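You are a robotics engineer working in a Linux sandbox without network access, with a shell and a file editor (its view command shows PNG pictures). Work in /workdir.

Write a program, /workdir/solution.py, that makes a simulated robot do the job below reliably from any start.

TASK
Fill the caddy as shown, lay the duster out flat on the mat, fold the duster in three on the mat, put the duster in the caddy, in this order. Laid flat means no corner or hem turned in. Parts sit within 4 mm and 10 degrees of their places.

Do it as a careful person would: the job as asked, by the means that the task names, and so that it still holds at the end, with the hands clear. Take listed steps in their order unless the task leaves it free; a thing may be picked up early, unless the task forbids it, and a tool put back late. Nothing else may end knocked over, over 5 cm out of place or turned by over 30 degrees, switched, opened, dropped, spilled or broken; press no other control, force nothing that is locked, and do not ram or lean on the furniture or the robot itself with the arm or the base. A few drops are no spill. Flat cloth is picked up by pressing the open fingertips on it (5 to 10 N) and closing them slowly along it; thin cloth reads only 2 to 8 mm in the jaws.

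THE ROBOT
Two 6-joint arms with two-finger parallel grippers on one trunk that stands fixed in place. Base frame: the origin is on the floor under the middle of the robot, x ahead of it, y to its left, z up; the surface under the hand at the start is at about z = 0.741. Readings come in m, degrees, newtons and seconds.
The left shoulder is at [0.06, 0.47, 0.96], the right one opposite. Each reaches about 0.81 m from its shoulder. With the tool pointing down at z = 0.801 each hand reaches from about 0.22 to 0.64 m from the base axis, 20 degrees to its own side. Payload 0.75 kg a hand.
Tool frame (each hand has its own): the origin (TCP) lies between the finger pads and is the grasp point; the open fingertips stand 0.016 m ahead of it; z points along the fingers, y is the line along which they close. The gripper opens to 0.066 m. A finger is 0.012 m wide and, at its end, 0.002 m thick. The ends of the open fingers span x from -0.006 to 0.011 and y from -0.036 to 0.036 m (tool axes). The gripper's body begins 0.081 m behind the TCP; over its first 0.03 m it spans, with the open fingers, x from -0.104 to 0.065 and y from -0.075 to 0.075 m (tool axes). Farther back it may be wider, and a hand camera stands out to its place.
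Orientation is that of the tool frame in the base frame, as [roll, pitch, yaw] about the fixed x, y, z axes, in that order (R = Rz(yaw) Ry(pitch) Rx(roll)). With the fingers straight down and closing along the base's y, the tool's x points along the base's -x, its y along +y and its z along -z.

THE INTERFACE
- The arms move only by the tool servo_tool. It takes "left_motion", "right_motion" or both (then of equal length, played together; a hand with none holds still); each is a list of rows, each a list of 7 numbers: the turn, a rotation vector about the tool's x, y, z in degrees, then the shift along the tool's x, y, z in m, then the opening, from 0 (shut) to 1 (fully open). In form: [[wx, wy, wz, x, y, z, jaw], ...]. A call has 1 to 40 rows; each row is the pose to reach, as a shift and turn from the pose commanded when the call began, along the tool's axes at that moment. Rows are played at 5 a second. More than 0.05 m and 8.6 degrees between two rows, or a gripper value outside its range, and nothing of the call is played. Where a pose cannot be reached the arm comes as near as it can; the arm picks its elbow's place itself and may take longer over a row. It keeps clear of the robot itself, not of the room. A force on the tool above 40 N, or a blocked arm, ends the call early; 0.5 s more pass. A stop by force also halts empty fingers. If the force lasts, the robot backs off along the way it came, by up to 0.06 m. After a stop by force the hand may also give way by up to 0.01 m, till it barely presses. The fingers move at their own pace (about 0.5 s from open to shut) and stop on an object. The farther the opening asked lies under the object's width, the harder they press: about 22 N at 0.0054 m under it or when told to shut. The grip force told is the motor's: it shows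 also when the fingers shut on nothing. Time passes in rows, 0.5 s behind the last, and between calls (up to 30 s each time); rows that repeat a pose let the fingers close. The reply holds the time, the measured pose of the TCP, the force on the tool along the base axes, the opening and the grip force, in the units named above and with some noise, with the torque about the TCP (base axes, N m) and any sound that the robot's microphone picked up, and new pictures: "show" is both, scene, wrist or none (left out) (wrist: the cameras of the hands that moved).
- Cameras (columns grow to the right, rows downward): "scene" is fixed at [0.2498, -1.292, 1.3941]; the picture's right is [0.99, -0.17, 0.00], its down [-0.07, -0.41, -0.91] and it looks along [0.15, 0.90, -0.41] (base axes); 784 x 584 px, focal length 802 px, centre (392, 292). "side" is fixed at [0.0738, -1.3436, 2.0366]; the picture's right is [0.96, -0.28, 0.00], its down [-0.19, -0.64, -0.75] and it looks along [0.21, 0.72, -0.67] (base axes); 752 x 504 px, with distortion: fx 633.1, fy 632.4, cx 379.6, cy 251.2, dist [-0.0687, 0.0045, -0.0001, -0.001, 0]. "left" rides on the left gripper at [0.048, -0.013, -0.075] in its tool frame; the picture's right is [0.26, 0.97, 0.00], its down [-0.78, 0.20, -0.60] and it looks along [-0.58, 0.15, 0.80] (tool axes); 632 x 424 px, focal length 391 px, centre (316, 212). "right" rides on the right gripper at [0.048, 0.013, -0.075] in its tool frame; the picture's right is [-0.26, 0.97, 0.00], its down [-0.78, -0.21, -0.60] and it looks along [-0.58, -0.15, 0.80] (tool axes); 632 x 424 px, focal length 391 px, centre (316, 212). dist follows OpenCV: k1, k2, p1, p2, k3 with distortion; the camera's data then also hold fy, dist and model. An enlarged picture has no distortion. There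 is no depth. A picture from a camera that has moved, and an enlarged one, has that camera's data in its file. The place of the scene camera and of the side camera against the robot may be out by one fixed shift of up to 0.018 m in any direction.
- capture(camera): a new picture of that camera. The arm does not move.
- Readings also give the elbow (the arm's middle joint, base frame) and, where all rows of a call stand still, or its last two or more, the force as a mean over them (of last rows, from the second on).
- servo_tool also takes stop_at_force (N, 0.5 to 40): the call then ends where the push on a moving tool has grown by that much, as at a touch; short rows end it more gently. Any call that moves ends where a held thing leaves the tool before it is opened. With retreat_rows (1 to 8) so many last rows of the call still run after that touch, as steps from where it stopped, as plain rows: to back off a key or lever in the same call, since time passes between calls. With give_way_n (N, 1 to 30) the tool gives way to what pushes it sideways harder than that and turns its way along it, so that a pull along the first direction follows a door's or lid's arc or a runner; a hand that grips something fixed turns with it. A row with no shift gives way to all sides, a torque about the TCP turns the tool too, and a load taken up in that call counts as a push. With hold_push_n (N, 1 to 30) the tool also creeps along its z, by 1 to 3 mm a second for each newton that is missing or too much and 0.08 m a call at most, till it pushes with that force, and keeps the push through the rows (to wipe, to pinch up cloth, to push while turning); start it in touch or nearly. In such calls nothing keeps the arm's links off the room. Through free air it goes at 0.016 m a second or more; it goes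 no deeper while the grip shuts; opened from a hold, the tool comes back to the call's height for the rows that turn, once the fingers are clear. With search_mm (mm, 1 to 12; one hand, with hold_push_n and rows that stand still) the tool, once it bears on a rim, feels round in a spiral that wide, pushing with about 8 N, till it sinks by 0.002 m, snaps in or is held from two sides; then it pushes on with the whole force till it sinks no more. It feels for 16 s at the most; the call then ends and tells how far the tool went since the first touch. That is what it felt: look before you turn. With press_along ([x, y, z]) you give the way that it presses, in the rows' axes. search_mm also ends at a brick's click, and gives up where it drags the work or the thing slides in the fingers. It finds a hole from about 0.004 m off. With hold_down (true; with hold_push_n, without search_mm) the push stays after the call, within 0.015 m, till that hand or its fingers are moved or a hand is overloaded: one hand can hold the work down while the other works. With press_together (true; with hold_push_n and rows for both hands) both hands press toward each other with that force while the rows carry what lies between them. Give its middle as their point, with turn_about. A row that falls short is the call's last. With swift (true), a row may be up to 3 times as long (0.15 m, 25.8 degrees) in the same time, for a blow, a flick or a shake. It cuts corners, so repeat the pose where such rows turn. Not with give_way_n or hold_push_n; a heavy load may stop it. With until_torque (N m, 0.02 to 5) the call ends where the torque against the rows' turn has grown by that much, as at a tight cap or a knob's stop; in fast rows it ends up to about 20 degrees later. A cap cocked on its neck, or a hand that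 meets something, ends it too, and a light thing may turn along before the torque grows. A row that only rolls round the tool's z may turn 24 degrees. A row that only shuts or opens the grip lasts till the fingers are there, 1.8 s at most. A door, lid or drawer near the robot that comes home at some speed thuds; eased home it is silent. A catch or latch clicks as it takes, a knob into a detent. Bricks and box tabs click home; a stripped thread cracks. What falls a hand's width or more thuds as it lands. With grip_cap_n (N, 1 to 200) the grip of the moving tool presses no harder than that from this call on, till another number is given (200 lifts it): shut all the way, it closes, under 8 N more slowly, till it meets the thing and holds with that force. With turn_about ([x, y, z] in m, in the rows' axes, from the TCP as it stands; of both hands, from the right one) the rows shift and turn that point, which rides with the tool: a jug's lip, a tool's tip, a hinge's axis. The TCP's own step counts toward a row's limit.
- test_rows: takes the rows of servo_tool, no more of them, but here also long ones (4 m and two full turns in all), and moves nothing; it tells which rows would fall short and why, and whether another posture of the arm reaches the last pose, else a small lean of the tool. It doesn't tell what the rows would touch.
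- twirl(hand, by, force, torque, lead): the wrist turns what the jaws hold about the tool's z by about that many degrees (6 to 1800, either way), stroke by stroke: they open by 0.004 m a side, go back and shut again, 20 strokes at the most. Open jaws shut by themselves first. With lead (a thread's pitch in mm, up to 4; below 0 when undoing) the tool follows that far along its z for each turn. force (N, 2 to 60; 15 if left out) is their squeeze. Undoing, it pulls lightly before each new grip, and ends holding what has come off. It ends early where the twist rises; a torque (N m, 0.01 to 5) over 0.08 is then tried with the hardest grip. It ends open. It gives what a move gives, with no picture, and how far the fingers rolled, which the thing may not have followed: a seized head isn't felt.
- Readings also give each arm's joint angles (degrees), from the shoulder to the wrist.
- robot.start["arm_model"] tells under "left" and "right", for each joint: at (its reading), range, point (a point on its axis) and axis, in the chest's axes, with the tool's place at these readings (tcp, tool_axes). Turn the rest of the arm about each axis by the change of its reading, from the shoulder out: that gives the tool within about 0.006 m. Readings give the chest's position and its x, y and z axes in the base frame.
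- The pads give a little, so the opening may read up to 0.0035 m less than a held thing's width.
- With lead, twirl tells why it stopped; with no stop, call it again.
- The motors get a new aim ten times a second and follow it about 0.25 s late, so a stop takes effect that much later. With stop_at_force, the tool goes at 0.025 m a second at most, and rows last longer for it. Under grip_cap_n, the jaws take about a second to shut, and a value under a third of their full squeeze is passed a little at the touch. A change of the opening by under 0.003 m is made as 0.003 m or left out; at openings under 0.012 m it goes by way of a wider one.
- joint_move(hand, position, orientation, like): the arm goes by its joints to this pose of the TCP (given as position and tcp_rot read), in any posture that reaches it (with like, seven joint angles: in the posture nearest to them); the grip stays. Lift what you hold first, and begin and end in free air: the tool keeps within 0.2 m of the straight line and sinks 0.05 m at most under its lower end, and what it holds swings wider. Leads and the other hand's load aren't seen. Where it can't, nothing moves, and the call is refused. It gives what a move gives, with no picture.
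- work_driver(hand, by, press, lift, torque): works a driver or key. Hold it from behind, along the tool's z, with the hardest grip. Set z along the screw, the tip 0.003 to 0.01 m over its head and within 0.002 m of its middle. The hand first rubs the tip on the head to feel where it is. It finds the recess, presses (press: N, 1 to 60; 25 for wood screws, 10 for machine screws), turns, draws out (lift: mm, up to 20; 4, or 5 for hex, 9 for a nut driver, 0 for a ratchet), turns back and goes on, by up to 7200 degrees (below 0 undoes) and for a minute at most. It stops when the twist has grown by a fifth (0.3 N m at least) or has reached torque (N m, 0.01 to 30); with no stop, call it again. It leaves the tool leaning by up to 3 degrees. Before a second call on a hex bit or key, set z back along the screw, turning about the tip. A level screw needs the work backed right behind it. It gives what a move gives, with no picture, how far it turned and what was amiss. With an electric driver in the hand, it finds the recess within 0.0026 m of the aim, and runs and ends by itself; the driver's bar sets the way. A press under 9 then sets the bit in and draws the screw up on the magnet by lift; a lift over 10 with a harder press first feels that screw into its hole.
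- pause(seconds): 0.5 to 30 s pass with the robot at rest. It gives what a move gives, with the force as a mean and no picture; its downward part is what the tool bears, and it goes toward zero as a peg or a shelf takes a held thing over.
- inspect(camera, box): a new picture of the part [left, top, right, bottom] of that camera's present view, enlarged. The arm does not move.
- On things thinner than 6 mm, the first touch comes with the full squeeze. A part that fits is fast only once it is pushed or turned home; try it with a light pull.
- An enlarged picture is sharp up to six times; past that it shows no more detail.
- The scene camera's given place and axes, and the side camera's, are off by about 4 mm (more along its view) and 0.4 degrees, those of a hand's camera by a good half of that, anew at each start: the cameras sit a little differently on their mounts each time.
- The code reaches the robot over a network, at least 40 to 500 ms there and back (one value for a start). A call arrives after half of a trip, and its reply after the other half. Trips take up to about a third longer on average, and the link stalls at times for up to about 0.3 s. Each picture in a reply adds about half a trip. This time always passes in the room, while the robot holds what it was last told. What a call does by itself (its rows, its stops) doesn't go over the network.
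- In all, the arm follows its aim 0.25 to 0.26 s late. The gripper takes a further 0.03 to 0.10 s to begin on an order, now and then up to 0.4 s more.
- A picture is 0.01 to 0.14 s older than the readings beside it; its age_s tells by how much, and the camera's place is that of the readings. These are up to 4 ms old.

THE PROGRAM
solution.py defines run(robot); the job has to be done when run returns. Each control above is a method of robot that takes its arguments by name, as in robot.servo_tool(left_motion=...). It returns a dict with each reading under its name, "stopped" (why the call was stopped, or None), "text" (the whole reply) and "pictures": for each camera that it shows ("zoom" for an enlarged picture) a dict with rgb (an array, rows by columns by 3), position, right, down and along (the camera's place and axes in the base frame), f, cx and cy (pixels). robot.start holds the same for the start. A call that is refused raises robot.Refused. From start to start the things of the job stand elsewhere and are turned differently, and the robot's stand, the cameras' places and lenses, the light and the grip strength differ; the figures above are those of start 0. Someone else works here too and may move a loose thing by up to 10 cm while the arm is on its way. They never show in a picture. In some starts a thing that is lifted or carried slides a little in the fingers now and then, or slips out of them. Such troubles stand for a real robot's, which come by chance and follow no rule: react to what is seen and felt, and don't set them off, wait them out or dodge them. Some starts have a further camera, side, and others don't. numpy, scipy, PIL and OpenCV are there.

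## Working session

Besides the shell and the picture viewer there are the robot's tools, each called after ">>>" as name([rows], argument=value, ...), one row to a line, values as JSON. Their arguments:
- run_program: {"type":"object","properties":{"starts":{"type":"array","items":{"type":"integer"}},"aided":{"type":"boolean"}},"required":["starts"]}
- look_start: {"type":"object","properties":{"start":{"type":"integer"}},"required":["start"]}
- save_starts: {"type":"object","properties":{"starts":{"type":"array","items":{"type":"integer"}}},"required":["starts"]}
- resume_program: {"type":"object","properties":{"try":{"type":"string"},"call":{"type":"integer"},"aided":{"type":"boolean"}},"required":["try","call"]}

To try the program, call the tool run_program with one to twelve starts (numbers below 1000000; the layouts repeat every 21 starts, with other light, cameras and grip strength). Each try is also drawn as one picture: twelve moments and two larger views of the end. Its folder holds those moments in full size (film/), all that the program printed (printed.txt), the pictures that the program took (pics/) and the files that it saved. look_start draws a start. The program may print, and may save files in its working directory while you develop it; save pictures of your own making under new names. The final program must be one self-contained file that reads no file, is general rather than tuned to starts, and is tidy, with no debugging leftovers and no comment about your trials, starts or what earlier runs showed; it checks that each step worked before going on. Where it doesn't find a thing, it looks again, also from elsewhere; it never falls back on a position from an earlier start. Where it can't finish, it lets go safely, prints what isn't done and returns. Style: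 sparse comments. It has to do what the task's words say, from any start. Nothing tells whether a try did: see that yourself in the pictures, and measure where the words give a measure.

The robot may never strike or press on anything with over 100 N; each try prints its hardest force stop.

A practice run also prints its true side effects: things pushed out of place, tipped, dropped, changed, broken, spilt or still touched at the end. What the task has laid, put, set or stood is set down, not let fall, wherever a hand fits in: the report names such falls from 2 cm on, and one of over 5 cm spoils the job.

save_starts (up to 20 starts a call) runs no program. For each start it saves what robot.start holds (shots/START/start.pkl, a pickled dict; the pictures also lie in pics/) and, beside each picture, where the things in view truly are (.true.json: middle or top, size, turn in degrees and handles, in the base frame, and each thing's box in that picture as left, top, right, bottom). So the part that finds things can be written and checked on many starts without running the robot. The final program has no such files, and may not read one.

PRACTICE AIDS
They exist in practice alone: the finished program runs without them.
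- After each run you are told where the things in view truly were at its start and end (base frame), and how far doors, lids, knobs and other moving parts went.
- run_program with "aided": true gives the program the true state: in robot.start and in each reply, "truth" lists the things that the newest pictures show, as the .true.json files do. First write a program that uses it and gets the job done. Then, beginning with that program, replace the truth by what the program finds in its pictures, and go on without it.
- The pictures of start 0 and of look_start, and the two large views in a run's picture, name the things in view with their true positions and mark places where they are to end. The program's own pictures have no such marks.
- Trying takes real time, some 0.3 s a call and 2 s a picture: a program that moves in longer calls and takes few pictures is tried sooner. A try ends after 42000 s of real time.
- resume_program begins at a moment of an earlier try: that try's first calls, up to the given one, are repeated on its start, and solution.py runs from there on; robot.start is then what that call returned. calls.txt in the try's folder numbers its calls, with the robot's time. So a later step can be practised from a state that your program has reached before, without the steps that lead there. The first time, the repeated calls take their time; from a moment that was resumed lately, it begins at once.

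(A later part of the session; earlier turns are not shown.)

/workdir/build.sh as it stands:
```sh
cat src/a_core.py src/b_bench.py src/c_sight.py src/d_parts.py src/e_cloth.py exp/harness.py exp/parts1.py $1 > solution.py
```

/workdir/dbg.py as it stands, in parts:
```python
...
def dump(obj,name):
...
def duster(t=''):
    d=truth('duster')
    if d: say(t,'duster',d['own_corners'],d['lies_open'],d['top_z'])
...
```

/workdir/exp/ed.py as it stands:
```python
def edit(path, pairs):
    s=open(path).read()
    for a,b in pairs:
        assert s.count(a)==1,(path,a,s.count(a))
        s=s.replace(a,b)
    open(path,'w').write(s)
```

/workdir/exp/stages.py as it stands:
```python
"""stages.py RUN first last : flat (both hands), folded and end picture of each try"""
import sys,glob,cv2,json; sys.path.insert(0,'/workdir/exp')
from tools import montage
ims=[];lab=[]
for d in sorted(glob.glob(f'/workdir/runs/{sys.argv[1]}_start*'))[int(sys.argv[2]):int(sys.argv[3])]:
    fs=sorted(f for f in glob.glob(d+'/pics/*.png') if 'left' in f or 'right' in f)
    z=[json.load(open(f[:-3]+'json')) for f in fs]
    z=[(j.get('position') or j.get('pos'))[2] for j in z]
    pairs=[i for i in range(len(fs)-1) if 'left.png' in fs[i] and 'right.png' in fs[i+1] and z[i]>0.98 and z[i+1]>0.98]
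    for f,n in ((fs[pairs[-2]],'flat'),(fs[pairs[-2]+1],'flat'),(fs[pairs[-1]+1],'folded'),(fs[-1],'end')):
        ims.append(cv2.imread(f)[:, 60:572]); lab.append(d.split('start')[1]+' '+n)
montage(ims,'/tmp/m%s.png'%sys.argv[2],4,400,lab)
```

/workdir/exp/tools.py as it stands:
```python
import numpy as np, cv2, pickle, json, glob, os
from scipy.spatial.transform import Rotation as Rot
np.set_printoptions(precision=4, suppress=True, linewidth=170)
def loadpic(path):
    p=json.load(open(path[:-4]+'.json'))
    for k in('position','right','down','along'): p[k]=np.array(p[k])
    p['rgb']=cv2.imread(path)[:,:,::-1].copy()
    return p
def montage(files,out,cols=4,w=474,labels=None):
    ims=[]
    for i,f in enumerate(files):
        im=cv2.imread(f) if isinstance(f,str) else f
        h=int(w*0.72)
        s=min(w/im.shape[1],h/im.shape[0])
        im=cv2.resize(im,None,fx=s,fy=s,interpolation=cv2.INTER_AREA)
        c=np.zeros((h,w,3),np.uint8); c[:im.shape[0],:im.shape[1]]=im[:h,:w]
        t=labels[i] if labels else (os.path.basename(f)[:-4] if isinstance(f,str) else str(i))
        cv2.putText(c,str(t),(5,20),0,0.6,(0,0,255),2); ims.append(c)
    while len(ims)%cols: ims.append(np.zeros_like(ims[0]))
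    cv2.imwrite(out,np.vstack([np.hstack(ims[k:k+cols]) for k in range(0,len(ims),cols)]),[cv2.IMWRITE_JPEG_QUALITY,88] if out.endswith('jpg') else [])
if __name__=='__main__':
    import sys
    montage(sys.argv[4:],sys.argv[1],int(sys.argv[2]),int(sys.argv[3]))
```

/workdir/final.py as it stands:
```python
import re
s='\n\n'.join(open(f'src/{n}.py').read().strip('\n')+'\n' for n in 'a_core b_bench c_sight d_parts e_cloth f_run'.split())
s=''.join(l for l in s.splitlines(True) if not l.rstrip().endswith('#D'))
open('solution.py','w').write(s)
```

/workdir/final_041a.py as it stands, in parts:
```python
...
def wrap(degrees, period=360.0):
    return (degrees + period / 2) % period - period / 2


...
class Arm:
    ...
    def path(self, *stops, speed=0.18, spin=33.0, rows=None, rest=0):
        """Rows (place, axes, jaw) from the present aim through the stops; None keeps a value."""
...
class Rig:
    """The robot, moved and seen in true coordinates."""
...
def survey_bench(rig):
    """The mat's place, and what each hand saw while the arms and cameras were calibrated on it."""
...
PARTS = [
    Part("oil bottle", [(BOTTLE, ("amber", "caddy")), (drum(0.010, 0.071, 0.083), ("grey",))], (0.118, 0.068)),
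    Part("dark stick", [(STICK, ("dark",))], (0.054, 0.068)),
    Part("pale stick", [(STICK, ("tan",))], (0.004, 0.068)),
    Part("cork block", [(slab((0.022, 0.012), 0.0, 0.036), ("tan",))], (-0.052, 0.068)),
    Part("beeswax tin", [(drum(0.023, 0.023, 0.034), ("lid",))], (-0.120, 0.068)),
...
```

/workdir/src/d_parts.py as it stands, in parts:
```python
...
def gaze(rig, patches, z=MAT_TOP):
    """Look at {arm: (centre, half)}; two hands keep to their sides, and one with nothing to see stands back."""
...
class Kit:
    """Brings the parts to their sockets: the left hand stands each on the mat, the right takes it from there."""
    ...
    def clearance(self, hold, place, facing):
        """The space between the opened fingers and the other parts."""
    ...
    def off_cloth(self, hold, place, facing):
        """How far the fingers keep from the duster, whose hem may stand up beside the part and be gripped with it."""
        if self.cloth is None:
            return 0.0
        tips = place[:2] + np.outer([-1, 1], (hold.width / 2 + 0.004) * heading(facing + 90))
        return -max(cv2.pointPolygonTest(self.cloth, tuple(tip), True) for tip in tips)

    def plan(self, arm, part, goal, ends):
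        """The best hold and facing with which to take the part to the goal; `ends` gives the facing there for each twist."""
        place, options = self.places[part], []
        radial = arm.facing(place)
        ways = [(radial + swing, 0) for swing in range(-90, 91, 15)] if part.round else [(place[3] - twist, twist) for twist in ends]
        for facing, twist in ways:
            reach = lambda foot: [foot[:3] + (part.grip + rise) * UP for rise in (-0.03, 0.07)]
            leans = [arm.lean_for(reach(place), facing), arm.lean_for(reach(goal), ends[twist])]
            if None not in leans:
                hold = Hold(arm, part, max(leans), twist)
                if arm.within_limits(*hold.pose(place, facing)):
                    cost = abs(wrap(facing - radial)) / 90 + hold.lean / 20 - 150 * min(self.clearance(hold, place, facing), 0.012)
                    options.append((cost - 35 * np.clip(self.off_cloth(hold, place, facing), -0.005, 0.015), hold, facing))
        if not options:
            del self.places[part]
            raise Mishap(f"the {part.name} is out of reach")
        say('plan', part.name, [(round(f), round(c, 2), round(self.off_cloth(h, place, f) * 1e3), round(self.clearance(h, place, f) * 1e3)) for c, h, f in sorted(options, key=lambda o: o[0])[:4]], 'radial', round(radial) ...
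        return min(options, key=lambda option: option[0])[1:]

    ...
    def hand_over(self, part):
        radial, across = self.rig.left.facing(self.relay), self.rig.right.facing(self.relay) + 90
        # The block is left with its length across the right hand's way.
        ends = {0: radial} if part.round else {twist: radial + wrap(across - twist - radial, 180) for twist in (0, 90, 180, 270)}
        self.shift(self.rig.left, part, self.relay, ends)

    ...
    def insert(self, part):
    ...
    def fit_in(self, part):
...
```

```bash
cd /workdir && cat > /tmp/ed3.py <<'EOF'
import sys; sys.path.insert(0,'exp')
from ed import edit
edit('src/d_parts.py',[
('''                    cost = abs(wrap(facing - radial)) / 90 + hold.lean / 20 - 150 * min(self.clearance(hold, place, facing), 0.012)
                    options.append((cost - 35 * np.clip(self.off_cloth(hold, place, facing), -0.005, 0.015), hold, facing))
''','''                    ease = min(self.clearance(hold, place, facing), 0.012) * (150 + 4000 * np.clip(self.off_cloth(hold, place, facing), 0, 0.025))
                    options.append((abs(wrap(facing - radial)) / 90 + hold.lean / 20 - ease, hold, facing))
'''),
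])
EOF
python /tmp/ed3.py; cat > exp/e25.py <<'EOF'
def main(robot):
    rig=Rig(robot); kit=Kit(rig,*survey_bench(rig)); dump((rig,kit),'survey')
    for part in PARTS[:-1]: kit.fit_in(part)
    dump((rig,kit),'four')
    kit.hand_over(PARTS[-1])
    gaze(rig,{rig.left:(kit.mat[:2]+[0.08,0.3],(0.16,0.15))}); duster()
EOF
sh build.sh exp/e25.py
```

```text
(no output)
```

>>> run_program(starts=[249,186,144,228], aided=true)

```text
start 249: the program ran to its end; ended at 339 s after 262 calls; force stops 0; side effects: none; picture: runs/045_start249/film.png
truly, at the start (base frame, m): caddy middle [0.507, -0.416, 0.755], turned -91.0 degrees; beeswax tin middle [0.449, 0.296, 0.757], turned 118.0 degrees; cork rubbing block middle [0.337, 0.372, 0.758], turned -78.0 degrees; pale filler stick middle [0.37, 0.242, 0.765], turned -157.0 degrees; dark filler stick middle [0.362, 0.296, 0.765], turned -167.0 degrees; small oil bottle middle [0.31, 0.281, 0.781], turned -166.0 degrees; duster middle [0.591, 0.274, 0.743], its own corners [[0.444, 0.41, 0.742], [0.444, 0.143, 0.744], [0.724, 0.135, 0.749], [0.726, 0.415, 0.748]], 98% lying open; mat top [0.49, -0.035, 0.743], turned -90.0 degrees; caddy top [0.507, -0.448, 0.746], turned -91.0 degrees
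truly, at the end (base frame, m): caddy middle [0.502, -0.42, 0.755], turned -90.0 degrees; beeswax tin middle [0.344, 0.002, 0.76], turned 69.0 degrees; cork rubbing block middle [0.45, -0.352, 0.772], turned 90.0 degrees; pale filler stick middle [0.506, -0.351, 0.779], turned 117.0 degrees; dark filler stick middle [0.556, -0.352, 0.779], turned 98.0 degrees; small oil bottle middle [0.621, -0.352, 0.795], turned 100.0 degrees; duster middle [0.591, 0.275, 0.742], its own corners [[0.446, 0.418, 0.741], [0.444, 0.143, 0.744], [0.724, 0.135, 0.749], [0.726, 0.415, 0.748]], 100% lying open; mat top [0.49, -0.035, 0.743], turned -90.0 degrees; caddy top [0.502, -0.452, 0.746], turned -90.0 degrees; forked post middle [0.38, -0.611, 0.75], turned 0.0 degrees; model slat middle [0.548, -0.55, 0.745], turned 0.0 degrees; model leg middle [0.36, -0.717, 0.768], turned -93.0 degrees; crest rail middle [0.548, -0.606, 0.747], turned 0.0 degrees
the cork block is not where it was

start 186: the program ran to its end; ended at 278 s after 237 calls; force stops 0; side effects: none; picture: runs/045_start186/film.png
truly, at the start (base frame, m): caddy middle [0.507, -0.416, 0.755], turned -91.0 degrees; beeswax tin middle [0.449, 0.296, 0.757], turned 118.0 degrees; cork rubbing block middle [0.337, 0.372, 0.758], turned -78.0 degrees; pale filler stick middle [0.37, 0.242, 0.765], turned -157.0 degrees; dark filler stick middle [0.363, 0.296, 0.765], turned -167.0 degrees; small oil bottle middle [0.31, 0.281, 0.781], turned -166.0 degrees; duster middle [0.592, 0.274, 0.743], its own corners [[0.444, 0.41, 0.742], [0.444, 0.143, 0.744], [0.724, 0.134, 0.749], [0.726, 0.415, 0.748]], 98% lying open; mat top [0.49, -0.035, 0.743], turned -90.0 degrees; caddy top [0.507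, -0.448, 0.746], turned -91.0 degrees
truly, at the end (base frame, m): caddy middle [0.502, -0.421, 0.755], turned -90.0 degrees; beeswax tin middle [0.346, 0.003, 0.76], turned 68.0 degrees; cork rubbing block middle [0.45, -0.352, 0.772], turned 89.0 degrees; pale filler stick middle [0.506, -0.353, 0.779], turned 118.0 degrees; dark filler stick middle [0.556, -0.354, 0.779], turned 100.0 degrees; small oil bottle middle [0.621, -0.354, 0.795], turned 103.0 degrees; duster middle [0.591, 0.274, 0.742], its own corners [[0.446, 0.418, 0.741], [0.444, 0.142, 0.744], [0.724, 0.134, 0.749], [0.727, 0.415, 0.748]], 100% lying open; mat top [0.49, -0.035, 0.743], turned -90.0 degrees; caddy top [0.501, -0.453, 0.746], turned -90.0 degrees; forked post middle [0.38, -0.611, 0.75], turned 0.0 degrees; model slat middle [0.548, -0.55, 0.745], turned 0.0 degrees; model leg middle [0.36, -0.717, 0.768], turned -93.0 degrees; crest rail middle [0.548, -0.606, 0.747], turned 0.0 degrees

start 144: the program ran to its end; ended at 293 s after 230 calls; force stops 0; side effects: none; picture: runs/045_start144/film.png
truly, at the start (base frame, m): caddy middle [0.507, -0.416, 0.755], turned -91.0 degrees; beeswax tin middle [0.449, 0.296, 0.757], turned 118.0 degrees; cork rubbing block middle [0.337, 0.372, 0.758], turned -78.0 degrees; pale filler stick middle [0.37, 0.242, 0.765], turned -157.0 degrees; dark filler stick middle [0.363, 0.296, 0.765], turned -167.0 degrees; small oil bottle middle [0.31, 0.281, 0.781], turned -166.0 degrees; duster middle [0.592, 0.274, 0.743], its own corners [[0.444, 0.41, 0.742], [0.444, 0.143, 0.744], [0.724, 0.134, 0.749], [0.726, 0.415, 0.748]], 98% lying open; mat top [0.49, -0.035, 0.743], turned -90.0 degrees; caddy top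 [0.507, -0.448, 0.746], turned -91.0 degrees
truly, at the end (base frame, m): caddy middle [0.501, -0.423, 0.755], turned -90.0 degrees; beeswax tin middle [0.343, 0.003, 0.76], turned 68.0 degrees; cork rubbing block middle [0.45, -0.355, 0.772], turned 89.0 degrees; pale filler stick middle [0.506, -0.355, 0.779], turned 120.0 degrees; dark filler stick middle [0.555, -0.356, 0.779], turned 99.0 degrees; small oil bottle middle [0.62, -0.355, 0.795], turned 99.0 degrees; duster middle [0.591, 0.274, 0.742], its own corners [[0.446, 0.418, 0.741], [0.444, 0.142, 0.744], [0.724, 0.134, 0.749], [0.727, 0.415, 0.747]], 100% lying open; mat top [0.49, -0.035, 0.743], turned -90.0 degrees; caddy top [0.501, -0.455, 0.746], turned -90.0 degrees; forked post middle [0.38, -0.611, 0.75], turned 0.0 degrees; model slat middle [0.548, -0.55, 0.745], turned 0.0 degrees; model leg middle [0.36, -0.717, 0.768], turned -93.0 degrees; crest rail middle [0.548, -0.606, 0.747], turned 0.0 degrees

start 228: the program ran to its end; ended at 302 s after 225 calls; force stops 0; side effects: none; picture: runs/045_start228/film.png
truly, at the start (base frame, m): caddy middle [0.507, -0.416, 0.755], turned -91.0 degrees; beeswax tin middle [0.449, 0.296, 0.757], turned 118.0 degrees; cork rubbing block middle [0.337, 0.372, 0.758], turned -78.0 degrees; pale filler stick middle [0.37, 0.242, 0.765], turned -157.0 degrees; dark filler stick middle [0.362, 0.296, 0.765], turned -167.0 degrees; small oil bottle middle [0.31, 0.281, 0.781], turned -166.0 degrees; duster middle [0.591, 0.274, 0.743], its own corners [[0.444, 0.41, 0.742], [0.444, 0.143, 0.744], [0.724, 0.135, 0.749], [0.726, 0.415, 0.748]], 98% lying open; mat top [0.49, -0.035, 0.743], turned -90.0 degrees; caddy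 top [0.507, -0.448, 0.746], turned -91.0 degrees
truly, at the end (base frame, m): caddy middle [0.507, -0.419, 0.755], turned -90.0 degrees; beeswax tin middle [0.348, 0.002, 0.76], turned 68.0 degrees; cork rubbing block middle [0.456, -0.351, 0.772], turned 89.0 degrees; pale filler stick middle [0.512, -0.351, 0.779], turned 121.0 degrees; dark filler stick middle [0.562, -0.351, 0.779], turned 105.0 degrees; small oil bottle middle [0.626, -0.351, 0.795], turned 100.0 degrees; duster middle [0.591, 0.275, 0.742], its own corners [[0.445, 0.417, 0.741], [0.444, 0.143, 0.744], [0.724, 0.135, 0.749], [0.726, 0.415, 0.747]], 100% lying open; mat top [0.49, -0.035, 0.743], turned -90.0 degrees; caddy top [0.507, -0.451, 0.746], turned -90.0 degrees; forked post middle [0.38, -0.611, 0.75], turned 0.0 degrees; model slat middle [0.548, -0.55, 0.745], turned 0.0 degrees; model leg middle [0.36, -0.717, 0.768], turned -93.0 degrees; crest rail middle [0.548, -0.606, 0.747], turned 0.0 degrees
```

```bash
cd /workdir && python final.py && cp solution.py final_046.py && diff final_042.py solution.py; grep -nE "say\(|dump\(|V\.get|#D|show\(|closeup|fault\(|duster\(\)|open\(|pickle|truth" solution.py
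```

```text
1151c1151,1152
<         self.places, self.seated, self.upset, self.caddy, self.hold = {}, [], set(), None, None
---
>         self.places, self.seated, self.upset = {}, [], set()
>         self.caddy = self.cloth = self.hold = None
1157a1159,1160
>         with suppress(Mishap):
>             self.cloth = np.float32(Outline(sights, mat[:2] + [0.08, 0.3], (0.25, 0.35), BENCH + 0.01, ("duster",)).rim)
1261a1265,1271
>     def off_cloth(self, hold, place, facing):
>         """How far the fingers keep from the duster, whose hem may stand up beside the part and be gripped with it."""
>         if self.cloth is None:
>             return 0.0
>         tips = place[:2] + np.outer([-1, 1], (hold.width / 2 + 0.004) * heading(facing + 90))
>         return -max(cv2.pointPolygonTest(self.cloth, tuple(tip), True) for tip in tips)
> 
1273,1274c1283,1284
<                     cost = abs(wrap(facing - radial)) / 90 + hold.lean / 20 - 150 * min(self.clearance(hold, place, facing), 0.012)
<                     options.append((cost, hold, facing))
---
>                     ease = min(self.clearance(hold, place, facing), 0.012) * (150 + 4000 * np.clip(self.off_cloth(hold, place, facing), 0, 0.025))
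>                     options.append((abs(wrap(facing - radial)) / 90 + hold.lean / 20 - ease, hold, facing))
```

>>> run_program(starts=[258,259,260,261,262,263,264,265,266,267,268,269])

```text
start 258: the program ran to its end; ended at 601 s after 352 calls; force stops 1, the hardest at 40 N; side effects: none; picture: runs/046_start258/film.png
truly, at the start (base frame, m): caddy middle [0.456, -0.354, 0.755], turned -86.0 degrees; beeswax tin middle [0.359, 0.306, 0.757], turned 98.0 degrees; cork rubbing block middle [0.376, 0.382, 0.758], turned -84.0 degrees; pale filler stick middle [0.285, 0.343, 0.765], turned -25.0 degrees; dark filler stick middle [0.299, 0.466, 0.765], turned -80.0 degrees; small oil bottle middle [0.31, 0.399, 0.781], turned 162.0 degrees; duster middle [0.534, 0.378, 0.752], its own corners [[0.413, 0.481, 0.741], [0.462, 0.261, 0.746], [0.633, 0.311, 0.742], [0.626, 0.48, 0.742]], 51% lying open; mat top [0.44, 0.015, 0.743], turned -90.0 degrees; caddy top [0.459, -0.386, 0.746], turned -86.0 degrees; leaflet middle [0.769, 0.22, 0.873], turned -90.0 degrees
truly, at the end (base frame, m): caddy middle [0.457, -0.357, 0.755], turned -85.0 degrees; beeswax tin middle [0.332, -0.3, 0.771], turned 26.0 degrees; cork rubbing block middle [0.399, -0.294, 0.772], turned 94.0 degrees; pale filler stick middle [0.455, -0.289, 0.779], turned -112.0 degrees; dark filler stick middle [0.505, -0.284, 0.779], turned 162.0 degrees; small oil bottle middle [0.568, -0.279, 0.795], turned 59.0 degrees; duster middle [0.454, -0.392, 0.752], its own corners [[0.587, -0.34, 0.766], [0.343, -0.371, 0.784], [0.33, -0.43, 0.747], [0.567, -0.386, 0.747]], 37% lying open; mat top [0.44, 0.015, 0.743], turned -90.0 degrees; caddy top [0.46, -0.389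, 0.746], turned -85.0 degrees; forked post middle [0.33, -0.561, 0.75], turned 0.0 degrees; model slat middle [0.498, -0.5, 0.745], turned 0.0 degrees; model leg middle [0.31, -0.667, 0.768], turned -93.0 degrees; crest rail middle [0.498, -0.556, 0.747], turned 0.0 degrees; cherry plank middle [0.498, -0.61, 0.752], turned 0.0 degrees; model leg middle [0.318, -0.733, 0.768], turned -88.0 degrees; dark plank middle [0.498, -0.653, 0.752], turned 0.0 degrees
the beeswax tin is not where it was
done

start 259: the program ran to its end; ended at 541 s after 339 calls; force stops 0; side effects: none; picture: runs/046_start259/film.png
truly, at the start (base frame, m): caddy middle [0.496, -0.408, 0.755], turned -93.0 degrees; beeswax tin middle [0.381, 0.387, 0.757], turned -91.0 degrees; cork rubbing block middle [0.36, 0.285, 0.758], turned 118.0 degrees; pale filler stick middle [0.292, 0.396, 0.765], turned -84.0 degrees; dark filler stick middle [0.29, 0.168, 0.765], turned 0.0 degrees; small oil bottle middle [0.432, 0.257, 0.781], turned 108.0 degrees; duster middle [0.586, 0.304, 0.741], its own corners [[0.438, 0.447, 0.741], [0.442, 0.167, 0.744], [0.724, 0.168, 0.749], [0.72, 0.446, 0.741]], 100% lying open; mat top [0.49, -0.035, 0.743], turned -90.0 degrees; caddy top [0.494, -0.44, 0.746], turned -93.0 degrees; leaflet middle [0.819, 0.17, 0.873], turned -90.0 degrees
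truly, at the end (base frame, m): caddy middle [0.487, -0.419, 0.755], turned -91.0 degrees; beeswax tin middle [0.367, -0.35, 0.771], turned 162.0 degrees; cork rubbing block middle [0.436, -0.351, 0.772], turned 88.0 degrees; pale filler stick middle [0.492, -0.351, 0.779], turned 171.0 degrees; dark filler stick middle [0.542, -0.352, 0.779], turned -64.0 degrees; small oil bottle middle [0.606, -0.352, 0.795], turned -10.0 degrees; duster middle [0.48, -0.436, 0.752], its own corners [[0.622, -0.392, 0.769], [0.361, -0.408, 0.763], [0.351, -0.47, 0.755], [0.594, -0.426, 0.747]], 37% lying open; mat top [0.49, -0.035, 0.743], turned -90.0 degrees; caddy top [0.487, -0.451, 0.746], turned -91.0 degrees; forked post middle [0.38, -0.611, 0.75], turned 0.0 degrees; model slat middle [0.548, -0.55, 0.745], turned 0.0 degrees; model leg middle [0.36, -0.717, 0.768], turned -93.0 degrees; crest rail middle [0.548, -0.606, 0.747], turned 0.0 degrees
done

start 260: the program ran to its end; ended at 595 s after 361 calls; force stops 0; side effects: none; picture: runs/046_start260/film.png
truly, at the start (base frame, m): caddy middle [0.505, -0.398, 0.755], turned -86.0 degrees; beeswax tin middle [0.38, 0.347, 0.757], turned 128.0 degrees; cork rubbing block middle [0.432, 0.261, 0.758], turned -134.0 degrees; pale filler stick middle [0.302, 0.279, 0.765], turned -65.0 degrees; dark filler stick middle [0.29, 0.338, 0.765], turned -124.0 degrees; small oil bottle middle [0.353, 0.263, 0.781], turned 6.0 degrees; duster middle [0.589, 0.292, 0.742], its own corners [[0.454, 0.446, 0.741], [0.434, 0.176, 0.744], [0.714, 0.142, 0.741], [0.734, 0.42, 0.746]], 100% lying open; mat top [0.49, -0.035, 0.743], turned -90.0 degrees; caddy top [0.507, -0.43, 0.746], turned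 -86.0 degrees
truly, at the end (base frame, m): caddy middle [0.504, -0.402, 0.755], turned -85.0 degrees; beeswax tin middle [0.379, -0.345, 0.771], turned 35.0 degrees; cork rubbing block middle [0.446, -0.339, 0.772], turned 95.0 degrees; pale filler stick middle [0.502, -0.333, 0.779], turned -139.0 degrees; dark filler stick middle [0.552, -0.329, 0.779], turned 156.0 degrees; small oil bottle middle [0.616, -0.323, 0.795], turned -70.0 degrees; duster middle [0.51, -0.443, 0.751], its own corners [[0.662, -0.405, 0.762], [0.395, -0.402, 0.753], [0.373, -0.482, 0.752], [0.615, -0.488, 0.758]], 35% lying open; mat top [0.49, -0.035, 0.743], turned -90.0 degrees; caddy top [0.507, -0.434, 0.746], turned -85.0 degrees; forked post middle [0.38, -0.611, 0.75], turned 0.0 degrees; model slat middle [0.548, -0.55, 0.745], turned 0.0 degrees; model leg middle [0.36, -0.717, 0.768], turned -93.0 degrees; crest rail middle [0.548, -0.606, 0.747], turned 0.0 degrees
the beeswax tin is not in the hand
done

start 261: the program ran to its end; ended at 478 s after 364 calls; force stops 1, the hardest at 40 N; side effects: none; picture: runs/046_start261/film.png
truly, at the start (base frame, m): caddy middle [0.469, -0.357, 0.755], turned -96.0 degrees; beeswax tin middle [0.363, 0.351, 0.757], turned -88.0 degrees; cork rubbing block middle [0.299, 0.421, 0.758], turned -39.0 degrees; pale filler stick middle [0.404, 0.404, 0.765], turned -164.0 degrees; dark filler stick middle [0.421, 0.344, 0.765], turned 126.0 degrees; small oil bottle middle [0.269, 0.334, 0.781], turned -171.0 degrees; duster middle [0.534, 0.378, 0.752], its own corners [[0.413, 0.481, 0.741], [0.462, 0.26, 0.746], [0.633, 0.311, 0.742], [0.626, 0.48, 0.742]], 51% lying open; mat top [0.44, 0.015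, 0.743], turned -90.0 degrees; caddy top [0.465, -0.389, 0.746], turned -96.0 degrees; leaflet middle [0.769, 0.22, 0.873], turned -90.0 degrees
truly, at the end (base frame, m): caddy middle [0.462, -0.372, 0.755], turned -92.0 degrees; beeswax tin middle [0.345, -0.298, 0.771], turned 150.0 degrees; cork rubbing block middle [0.413, -0.302, 0.772], turned -93.0 degrees; pale filler stick middle [0.469, -0.304, 0.779], turned 80.0 degrees; dark filler stick middle [0.519, -0.306, 0.779], turned 24.0 degrees; small oil bottle middle [0.583, -0.308, 0.795], turned 98.0 degrees; duster middle [0.468, -0.412, 0.756], its own corners [[0.589, -0.359, 0.749], [0.324, -0.352, 0.751], [0.439, -0.341, 0.777], [0.531, -0.439, 0.746]], 38% lying open; mat top [0.44, 0.015, 0.743], turned -90.0 degrees; caddy top [0.461, -0.404, 0.746], turned -92.0 degrees; forked post middle [0.33, -0.561, 0.75], turned 0.0 degrees; model slat middle [0.498, -0.5, 0.745], turned 0.0 degrees; crest rail middle [0.498, -0.556, 0.747], turned 0.0 degrees; model leg middle [0.31, -0.667, 0.768], turned -93.0 degrees; cherry plank middle [0.498, -0.61, 0.752], turned 0.0 degrees; dark plank middle [0.498, -0.653, 0.752], turned 0.0 degrees; model leg middle [0.318, -0.733, 0.768], turned -88.0 degrees
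the beeswax tin is not where it was
the beeswax tin is not in the hand
done

start 262: the program ran to its end; ended at 481 s after 364 calls; force stops 0; side effects: none; picture: runs/046_start262/film.png
truly, at the start (base frame, m): caddy middle [0.49, -0.416, 0.755], turned -93.0 degrees; beeswax tin middle [0.357, 0.339, 0.757], turned -39.0 degrees; cork rubbing block middle [0.437, 0.409, 0.758], turned -91.0 degrees; pale filler stick middle [0.471, 0.301, 0.765], turned 141.0 degrees; dark filler stick middle [0.31, 0.408, 0.765], turned 54.0 degrees; small oil bottle middle [0.364, 0.251, 0.781], turned -138.0 degrees; duster middle [0.584, 0.328, 0.752], its own corners [[0.463, 0.431, 0.741], [0.512, 0.21, 0.746], [0.683, 0.261, 0.742], [0.676, 0.43, 0.742]], 51% lying open; mat top [0.49, -0.035, 0.743], turned -90.0 degrees; caddy top [0.489, -0.447, 0.746], turned -93.0 degrees; leaflet middle [0.819, 0.17, 0.873], turned -90.0 degrees
truly, at the end (base frame, m): caddy middle [0.489, -0.425, 0.755], turned -91.0 degrees; beeswax tin middle [0.371, -0.354, 0.771], turned -132.0 degrees; cork rubbing block middle [0.439, -0.357, 0.772], turned 88.0 degrees; pale filler stick middle [0.495, -0.357, 0.779], turned 44.0 degrees; dark filler stick middle [0.545, -0.358, 0.779], turned -49.0 degrees; small oil bottle middle [0.609, -0.36, 0.795], turned 140.0 degrees; duster middle [0.473, -0.458, 0.749], its own corners [[0.607, -0.398, 0.753], [0.346, -0.409, 0.762], [0.34, -0.481, 0.755], [0.607, -0.495, 0.747]], 36% lying open; mat top [0.49, -0.035, 0.743], turned -90.0 degrees; caddy top [0.488, -0.457, 0.746], turned -91.0 degrees; forked post middle [0.38, -0.611, 0.75], turned 0.0 degrees; model slat middle [0.548, -0.55, 0.745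], turned 0.0 degrees; model leg middle [0.36, -0.717, 0.768], turned -93.0 degrees; crest rail middle [0.548, -0.606, 0.747], turned 0.0 degrees
the beeswax tin is not where it was
done

start 263: the program ran to its end; ended at 502 s after 366 calls; force stops 0; side effects: none; picture: runs/046_start263/film.png
truly, at the start (base frame, m): caddy middle [0.502, -0.407, 0.755], turned -84.0 degrees; beeswax tin middle [0.369, 0.271, 0.757], turned -166.0 degrees; cork rubbing block middle [0.418, 0.341, 0.758], turned -118.0 degrees; pale filler stick middle [0.445, 0.255, 0.765], turned 133.0 degrees; dark filler stick middle [0.359, 0.367, 0.765], turned 133.0 degrees; small oil bottle middle [0.299, 0.284, 0.781], turned 86.0 degrees; duster middle [0.592, 0.266, 0.742], its own corners [[0.438, 0.403, 0.741], [0.455, 0.122, 0.744], [0.729, 0.138, 0.758], [0.719, 0.414, 0.742]], 100% lying open; mat top [0.49, -0.035, 0.743], turned -90.0 degrees; caddy top [0.505, -0.439, 0.746], turned -84.0 degrees
truly, at the end (base frame, m): caddy middle [0.502, -0.416, 0.755], turned -82.0 degrees; beeswax tin middle [0.374, -0.364, 0.771], turned 116.0 degrees; cork rubbing block middle [0.441, -0.356, 0.772], turned 97.0 degrees; pale filler stick middle [0.497, -0.348, 0.779], turned 67.0 degrees; dark filler stick middle [0.546, -0.341, 0.779], turned 41.0 degrees; small oil bottle middle [0.609, -0.332, 0.795], turned 15.0 degrees; duster middle [0.504, -0.447, 0.75], its own corners [[0.629, -0.367, 0.747], [0.369, -0.429, 0.767], [0.373, -0.504, 0.752], [0.646, -0.461, 0.747]], 35% lying open; mat top [0.49, -0.035, 0.743], turned -90.0 degrees; caddy top [0.506, -0.448, 0.746], turned -82.0 degrees; forked post middle [0.38, -0.611, 0.75], turned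 0.0 degrees; model slat middle [0.548, -0.55, 0.745], turned 0.0 degrees; model leg middle [0.36, -0.717, 0.768], turned -93.0 degrees; crest rail middle [0.548, -0.606, 0.747], turned 0.0 degrees
done

start 264: the program ran to its end; ended at 483 s after 350 calls; force stops 0; side effects: none; picture: runs/046_start264/film.png
truly, at the start (base frame, m): caddy middle [0.506, -0.425, 0.755], turned -90.0 degrees; beeswax tin middle [0.355, 0.363, 0.757], turned 80.0 degrees; cork rubbing block middle [0.468, 0.261, 0.758], turned 168.0 degrees; pale filler stick middle [0.414, 0.259, 0.765], turned 51.0 degrees; dark filler stick middle [0.309, 0.265, 0.765], turned -168.0 degrees; small oil bottle middle [0.43, 0.333, 0.781], turned 8.0 degrees; duster middle [0.584, 0.328, 0.752], its own corners [[0.463, 0.431, 0.741], [0.512, 0.21, 0.746], [0.683, 0.261, 0.742], [0.676, 0.43, 0.742]], 51% lying open; mat top [0.49, -0.035, 0.743], turned -90.0 degrees; caddy top [0.506, -0.457, 0.746], turned -90.0 degrees
truly, at the end (base frame, m): caddy middle [0.499, -0.433, 0.755], turned -89.0 degrees; beeswax tin middle [0.377, -0.367, 0.771], turned -18.0 degrees; cork rubbing block middle [0.445, -0.367, 0.772], turned 91.0 degrees; pale filler stick middle [0.501, -0.365, 0.779], turned -35.0 degrees; dark filler stick middle [0.551, -0.363, 0.779], turned 118.0 degrees; small oil bottle middle [0.616, -0.361, 0.795], turned -81.0 degrees; duster middle [0.483, -0.453, 0.759], its own corners [[0.59, -0.416, 0.748], [0.345, -0.444, 0.773], [0.39, -0.463, 0.747], [0.615, -0.5, 0.753]], 30% lying open; mat top [0.49, -0.035, 0.743], turned -90.0 degrees; caddy top [0.5, -0.465, 0.746], turned -89.0 degrees; forked post middle [0.38, -0.611, 0.75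], turned 0.0 degrees; model slat middle [0.548, -0.55, 0.745], turned 0.0 degrees; model leg middle [0.36, -0.717, 0.768], turned -93.0 degrees; crest rail middle [0.548, -0.606, 0.747], turned 0.0 degrees
done

start 265: the program ran to its end; ended at 470 s after 346 calls; force stops 1, the hardest at 40 N; side effects: none; picture: runs/046_start265/film.png
truly, at the start (base frame, m): caddy middle [0.518, -0.469, 0.755], turned -88.0 degrees; beeswax tin middle [0.356, 0.32, 0.757], turned 1.0 degrees; cork rubbing block middle [0.456, 0.283, 0.758], turned -113.0 degrees; pale filler stick middle [0.45, 0.235, 0.765], turned -1.0 degrees; dark filler stick middle [0.341, 0.212, 0.765], turned 40.0 degrees; small oil bottle middle [0.404, 0.217, 0.781], turned -17.0 degrees; duster middle [0.584, 0.278, 0.752], its own corners [[0.463, 0.381, 0.741], [0.512, 0.16, 0.746], [0.683, 0.211, 0.742], [0.676, 0.38, 0.742]], 51% lying open; mat top [0.49, -0.085, 0.743], turned -90.0 degrees; caddy top [0.52, -0.501, 0.746], turned -88.0 degrees
truly, at the end (base frame, m): caddy middle [0.52, -0.473, 0.755], turned -86.0 degrees; beeswax tin middle [0.397, -0.413, 0.771], turned -85.0 degrees; cork rubbing block middle [0.464, -0.409, 0.772], turned 93.0 degrees; pale filler stick middle [0.52, -0.406, 0.779], turned -34.0 degrees; dark filler stick middle [0.57, -0.402, 0.779], turned -32.0 degrees; small oil bottle middle [0.634, -0.398, 0.795], turned -110.0 degrees; duster middle [0.527, -0.506, 0.751], its own corners [[0.664, -0.465, 0.773], [0.403, -0.472, 0.772], [0.406, -0.546, 0.747], [0.66, -0.495, 0.75]], 38% lying open; mat top [0.49, -0.085, 0.743], turned -90.0 degrees; caddy top [0.522, -0.505, 0.746], turned -86.0 degrees; forked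 post middle [0.38, -0.661, 0.75], turned 0.0 degrees; model slat middle [0.548, -0.6, 0.745], turned 0.0 degrees
the beeswax tin is not in the hand
done

start 266: the program ran to its end; ended at 523 s after 337 calls; force stops 0; side effects: none; picture: runs/046_start266/film.png
truly, at the start (base frame, m): caddy middle [0.475, -0.299, 0.755], turned -87.0 degrees; beeswax tin middle [0.358, 0.489, 0.757], turned 174.0 degrees; cork rubbing block middle [0.342, 0.376, 0.758], turned 51.0 degrees; pale filler stick middle [0.287, 0.411, 0.765], turned 59.0 degrees; dark filler stick middle [0.409, 0.35, 0.765], turned 46.0 degrees; small oil bottle middle [0.467, 0.378, 0.782], turned 31.0 degrees; duster middle [0.58, 0.361, 0.742], its own corners [[0.425, 0.493, 0.741], [0.446, 0.22, 0.745], [0.726, 0.234, 0.744], [0.705, 0.508, 0.741]], 100% lying open; mat top [0.49, 0.065, 0.743], turned -90.0 degrees; caddy top [0.476, -0.331, 0.746], turned -87.0 degrees
truly, at the end (base frame, m): caddy middle [0.47, -0.31, 0.755], turned -84.0 degrees; beeswax tin middle [0.343, -0.254, 0.771], turned 59.0 degrees; cork rubbing block middle [0.411, -0.248, 0.772], turned -85.0 degrees; pale filler stick middle [0.467, -0.242, 0.779], turned -40.0 degrees; dark filler stick middle [0.517, -0.237, 0.779], turned -47.0 degrees; small oil bottle middle [0.581, -0.23, 0.795], turned -71.0 degrees; duster middle [0.47, -0.337, 0.755], its own corners [[0.575, -0.27, 0.754], [0.333, -0.335, 0.775], [0.38, -0.382, 0.747], [0.532, -0.342, 0.747]], 34% lying open; mat top [0.49, 0.065, 0.743], turned -90.0 degrees; caddy top [0.473, -0.342, 0.746], turned -84.0 degrees; forked post middle [0.38, -0.511, 0.75], turned 0.0 degrees; model leg middle [0.36, -0.617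, 0.768], turned -93.0 degrees; model slat middle [0.548, -0.45, 0.745], turned 0.0 degrees; crest rail middle [0.548, -0.506, 0.747], turned 0.0 degrees; model leg middle [0.368, -0.683, 0.768], turned -88.0 degrees; cherry plank middle [0.548, -0.56, 0.752], turned 0.0 degrees; dark plank middle [0.548, -0.603, 0.752], turned 0.0 degrees
done

start 267: the program ran to its end; ended at 518 s after 323 calls; force stops 0; side effects: none; picture: runs/046_start267/film.png
truly, at the start (base frame, m): caddy middle [0.523, -0.412, 0.755], turned -88.0 degrees; beeswax tin middle [0.315, 0.243, 0.757], turned 66.0 degrees; cork rubbing block middle [0.401, 0.4, 0.758], turned 92.0 degrees; pale filler stick middle [0.412, 0.272, 0.765], turned 22.0 degrees; dark filler stick middle [0.291, 0.318, 0.765], turned -12.0 degrees; small oil bottle middle [0.352, 0.32, 0.781], turned -61.0 degrees; duster middle [0.584, 0.328, 0.752], its own corners [[0.463, 0.431, 0.741], [0.512, 0.21, 0.746], [0.683, 0.261, 0.742], [0.676, 0.43, 0.742]], 51% lying open; mat top [0.49, -0.035, 0.743], turned -90.0 degrees; caddy top [0.524, -0.444, 0.746], turned -88.0 degrees
truly, at the end (base frame, m): caddy middle [0.517, -0.416, 0.755], turned -87.0 degrees; beeswax tin middle [0.393, -0.353, 0.771], turned -8.0 degrees; cork rubbing block middle [0.462, -0.35, 0.772], turned -87.0 degrees; pale filler stick middle [0.518, -0.348, 0.779], turned -64.0 degrees; dark filler stick middle [0.568, -0.345, 0.779], turned -95.0 degrees; small oil bottle middle [0.632, -0.342, 0.795], turned -148.0 degrees; duster middle [0.519, -0.441, 0.751], its own corners [[0.661, -0.411, 0.759], [0.392, -0.409, 0.761], [0.391, -0.481, 0.747], [0.592, -0.458, 0.747]], 39% lying open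; mat top [0.49, -0.035, 0.743], turned -90.0 degrees; caddy top [0.519, -0.448, 0.746], turned -87.0 degrees; forked post middle [0.38, -0.611, 0.75], turned 0.0 degrees; model slat middle [0.548, -0.55, 0.745], turned 0.0 degrees; model leg middle [0.36, -0.717, 0.768], turned -93.0 degrees; crest rail middle [0.548, -0.606, 0.747], turned 0.0 degrees
done

start 268: the program ran to its end; ended at 665 s after 445 calls; force stops 0; side effects: none; picture: runs/046_start268/film.png
truly, at the start (base frame, m): caddy middle [0.536, -0.302, 0.755], turned -85.0 degrees; beeswax tin middle [0.497, 0.37, 0.757], turned 126.0 degrees; cork rubbing block middle [0.455, 0.465, 0.758], turned -60.0 degrees; pale filler stick middle [0.391, 0.466, 0.765], turned 135.0 degrees; dark filler stick middle [0.411, 0.355, 0.765], turned -60.0 degrees; small oil bottle middle [0.369, 0.41, 0.781], turned -8.0 degrees; duster middle [0.634, 0.428, 0.752], its own corners [[0.513, 0.531, 0.741], [0.562, 0.311, 0.746], [0.733, 0.361, 0.742], [0.726, 0.53, 0.742]], 51% lying open; mat top [0.54, 0.065, 0.743], turned -90.0 degrees; caddy top [0.538, -0.334, 0.746], turned -85.0 degrees
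truly, at the end (base frame, m): caddy middle [0.535, -0.309, 0.755], turned -86.0 degrees; beeswax tin middle [0.41, -0.25, 0.771], turned 34.0 degrees; cork rubbing block middle [0.478, -0.246, 0.772], turned -87.0 degrees; pale filler stick middle [0.534, -0.241, 0.779], turned 31.0 degrees; dark filler stick middle [0.584, -0.237, 0.779], turned -149.0 degrees; small oil bottle middle [0.648, -0.233, 0.795], turned -104.0 degrees; duster middle [0.535, -0.35, 0.751], its own corners [[0.676, -0.298, 0.766], [0.417, -0.311, 0.773], [0.401, -0.391, 0.747], [0.653, -0.339, 0.746]], 37% lying open; mat top [0.54, 0.065, 0.743], turned -90.0 degrees; caddy top [0.538, -0.341, 0.746], turned -86.0 degrees; forked post middle [0.43, -0.511, 0.75], turned 0.0 degrees; model leg middle [0.41, -0.617, 0.768], turned -93.0 degrees; model slat middle [0.598, -0.45, 0.745], turned 0.0 degrees; model leg middle [0.418, -0.683, 0.768], turned -88.0 degrees; crest rail middle [0.598, -0.506, 0.747], turned 0.0 degrees; cherry plank middle [0.598, -0.56, 0.752], turned 0.0 degrees
the duster's corner could not be picked up
the duster's corner is not where it was
done

start 269: the program ran to its end; ended at 401 s after 304 calls; force stops 1, the hardest at 40 N; side effects: none; picture: runs/046_start269/film.png
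truly, at the start (base frame, m): caddy middle [0.494, -0.401, 0.755], turned -89.0 degrees; beeswax tin middle [0.312, 0.356, 0.757], turned 91.0 degrees; cork rubbing block middle [0.38, 0.299, 0.758], turned -93.0 degrees; pale filler stick middle [0.296, 0.048, 0.765], turned 66.0 degrees; dark filler stick middle [0.388, 0.412, 0.765], turned -123.0 degrees; small oil bottle middle [0.438, 0.292, 0.781], turned 58.0 degrees; duster middle [0.589, 0.278, 0.742], its own corners [[0.438, 0.409, 0.741], [0.449, 0.142, 0.744], [0.726, 0.147, 0.754], [0.716, 0.425, 0.741]], 100% lying open; mat top [0.49, -0.035, 0.743], turned -90.0 degrees; caddy top [0.495, -0.433, 0.746], turned -89.0 degrees
truly, at the end (base frame, m): caddy middle [0.489, -0.407, 0.755], turned -88.0 degrees; beeswax tin middle [0.366, -0.342, 0.771], turned 1.0 degrees; cork rubbing block middle [0.435, -0.34, 0.772], turned 92.0 degrees; pale filler stick middle [0.491, -0.338, 0.779], turned 5.0 degrees; dark filler stick middle [0.541, -0.337, 0.779], turned 132.0 degrees; small oil bottle middle [0.605, -0.335, 0.795], turned -45.0 degrees; duster middle [0.489, -0.437, 0.751], its own corners [[0.625, -0.388, 0.756], [0.363, -0.403, 0.762], [0.351, -0.476, 0.748], [0.617, -0.467, 0.747]], 35% lying open; mat top [0.49, -0.035, 0.743], turned -90.0 degrees; caddy top [0.49, -0.439, 0.746], turned -88.0 degrees; forked post middle [0.38, -0.611, 0.75], turned 0.0 degrees; model slat middle [0.548, -0.55, 0.745], turned 0.0 degrees; model leg middle [0.36, -0.717, 0.768], turned -93.0 degrees; crest rail middle [0.548, -0.606, 0.747], turned 0.0 degrees
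done
```

```bash
cd /workdir; cmp solution.py final_046.py && echo same; python exp/stages.py 046 0 4; python exp/stages.py 046 4 8; python exp/stages.py 046 8 12
```

```text
same
```

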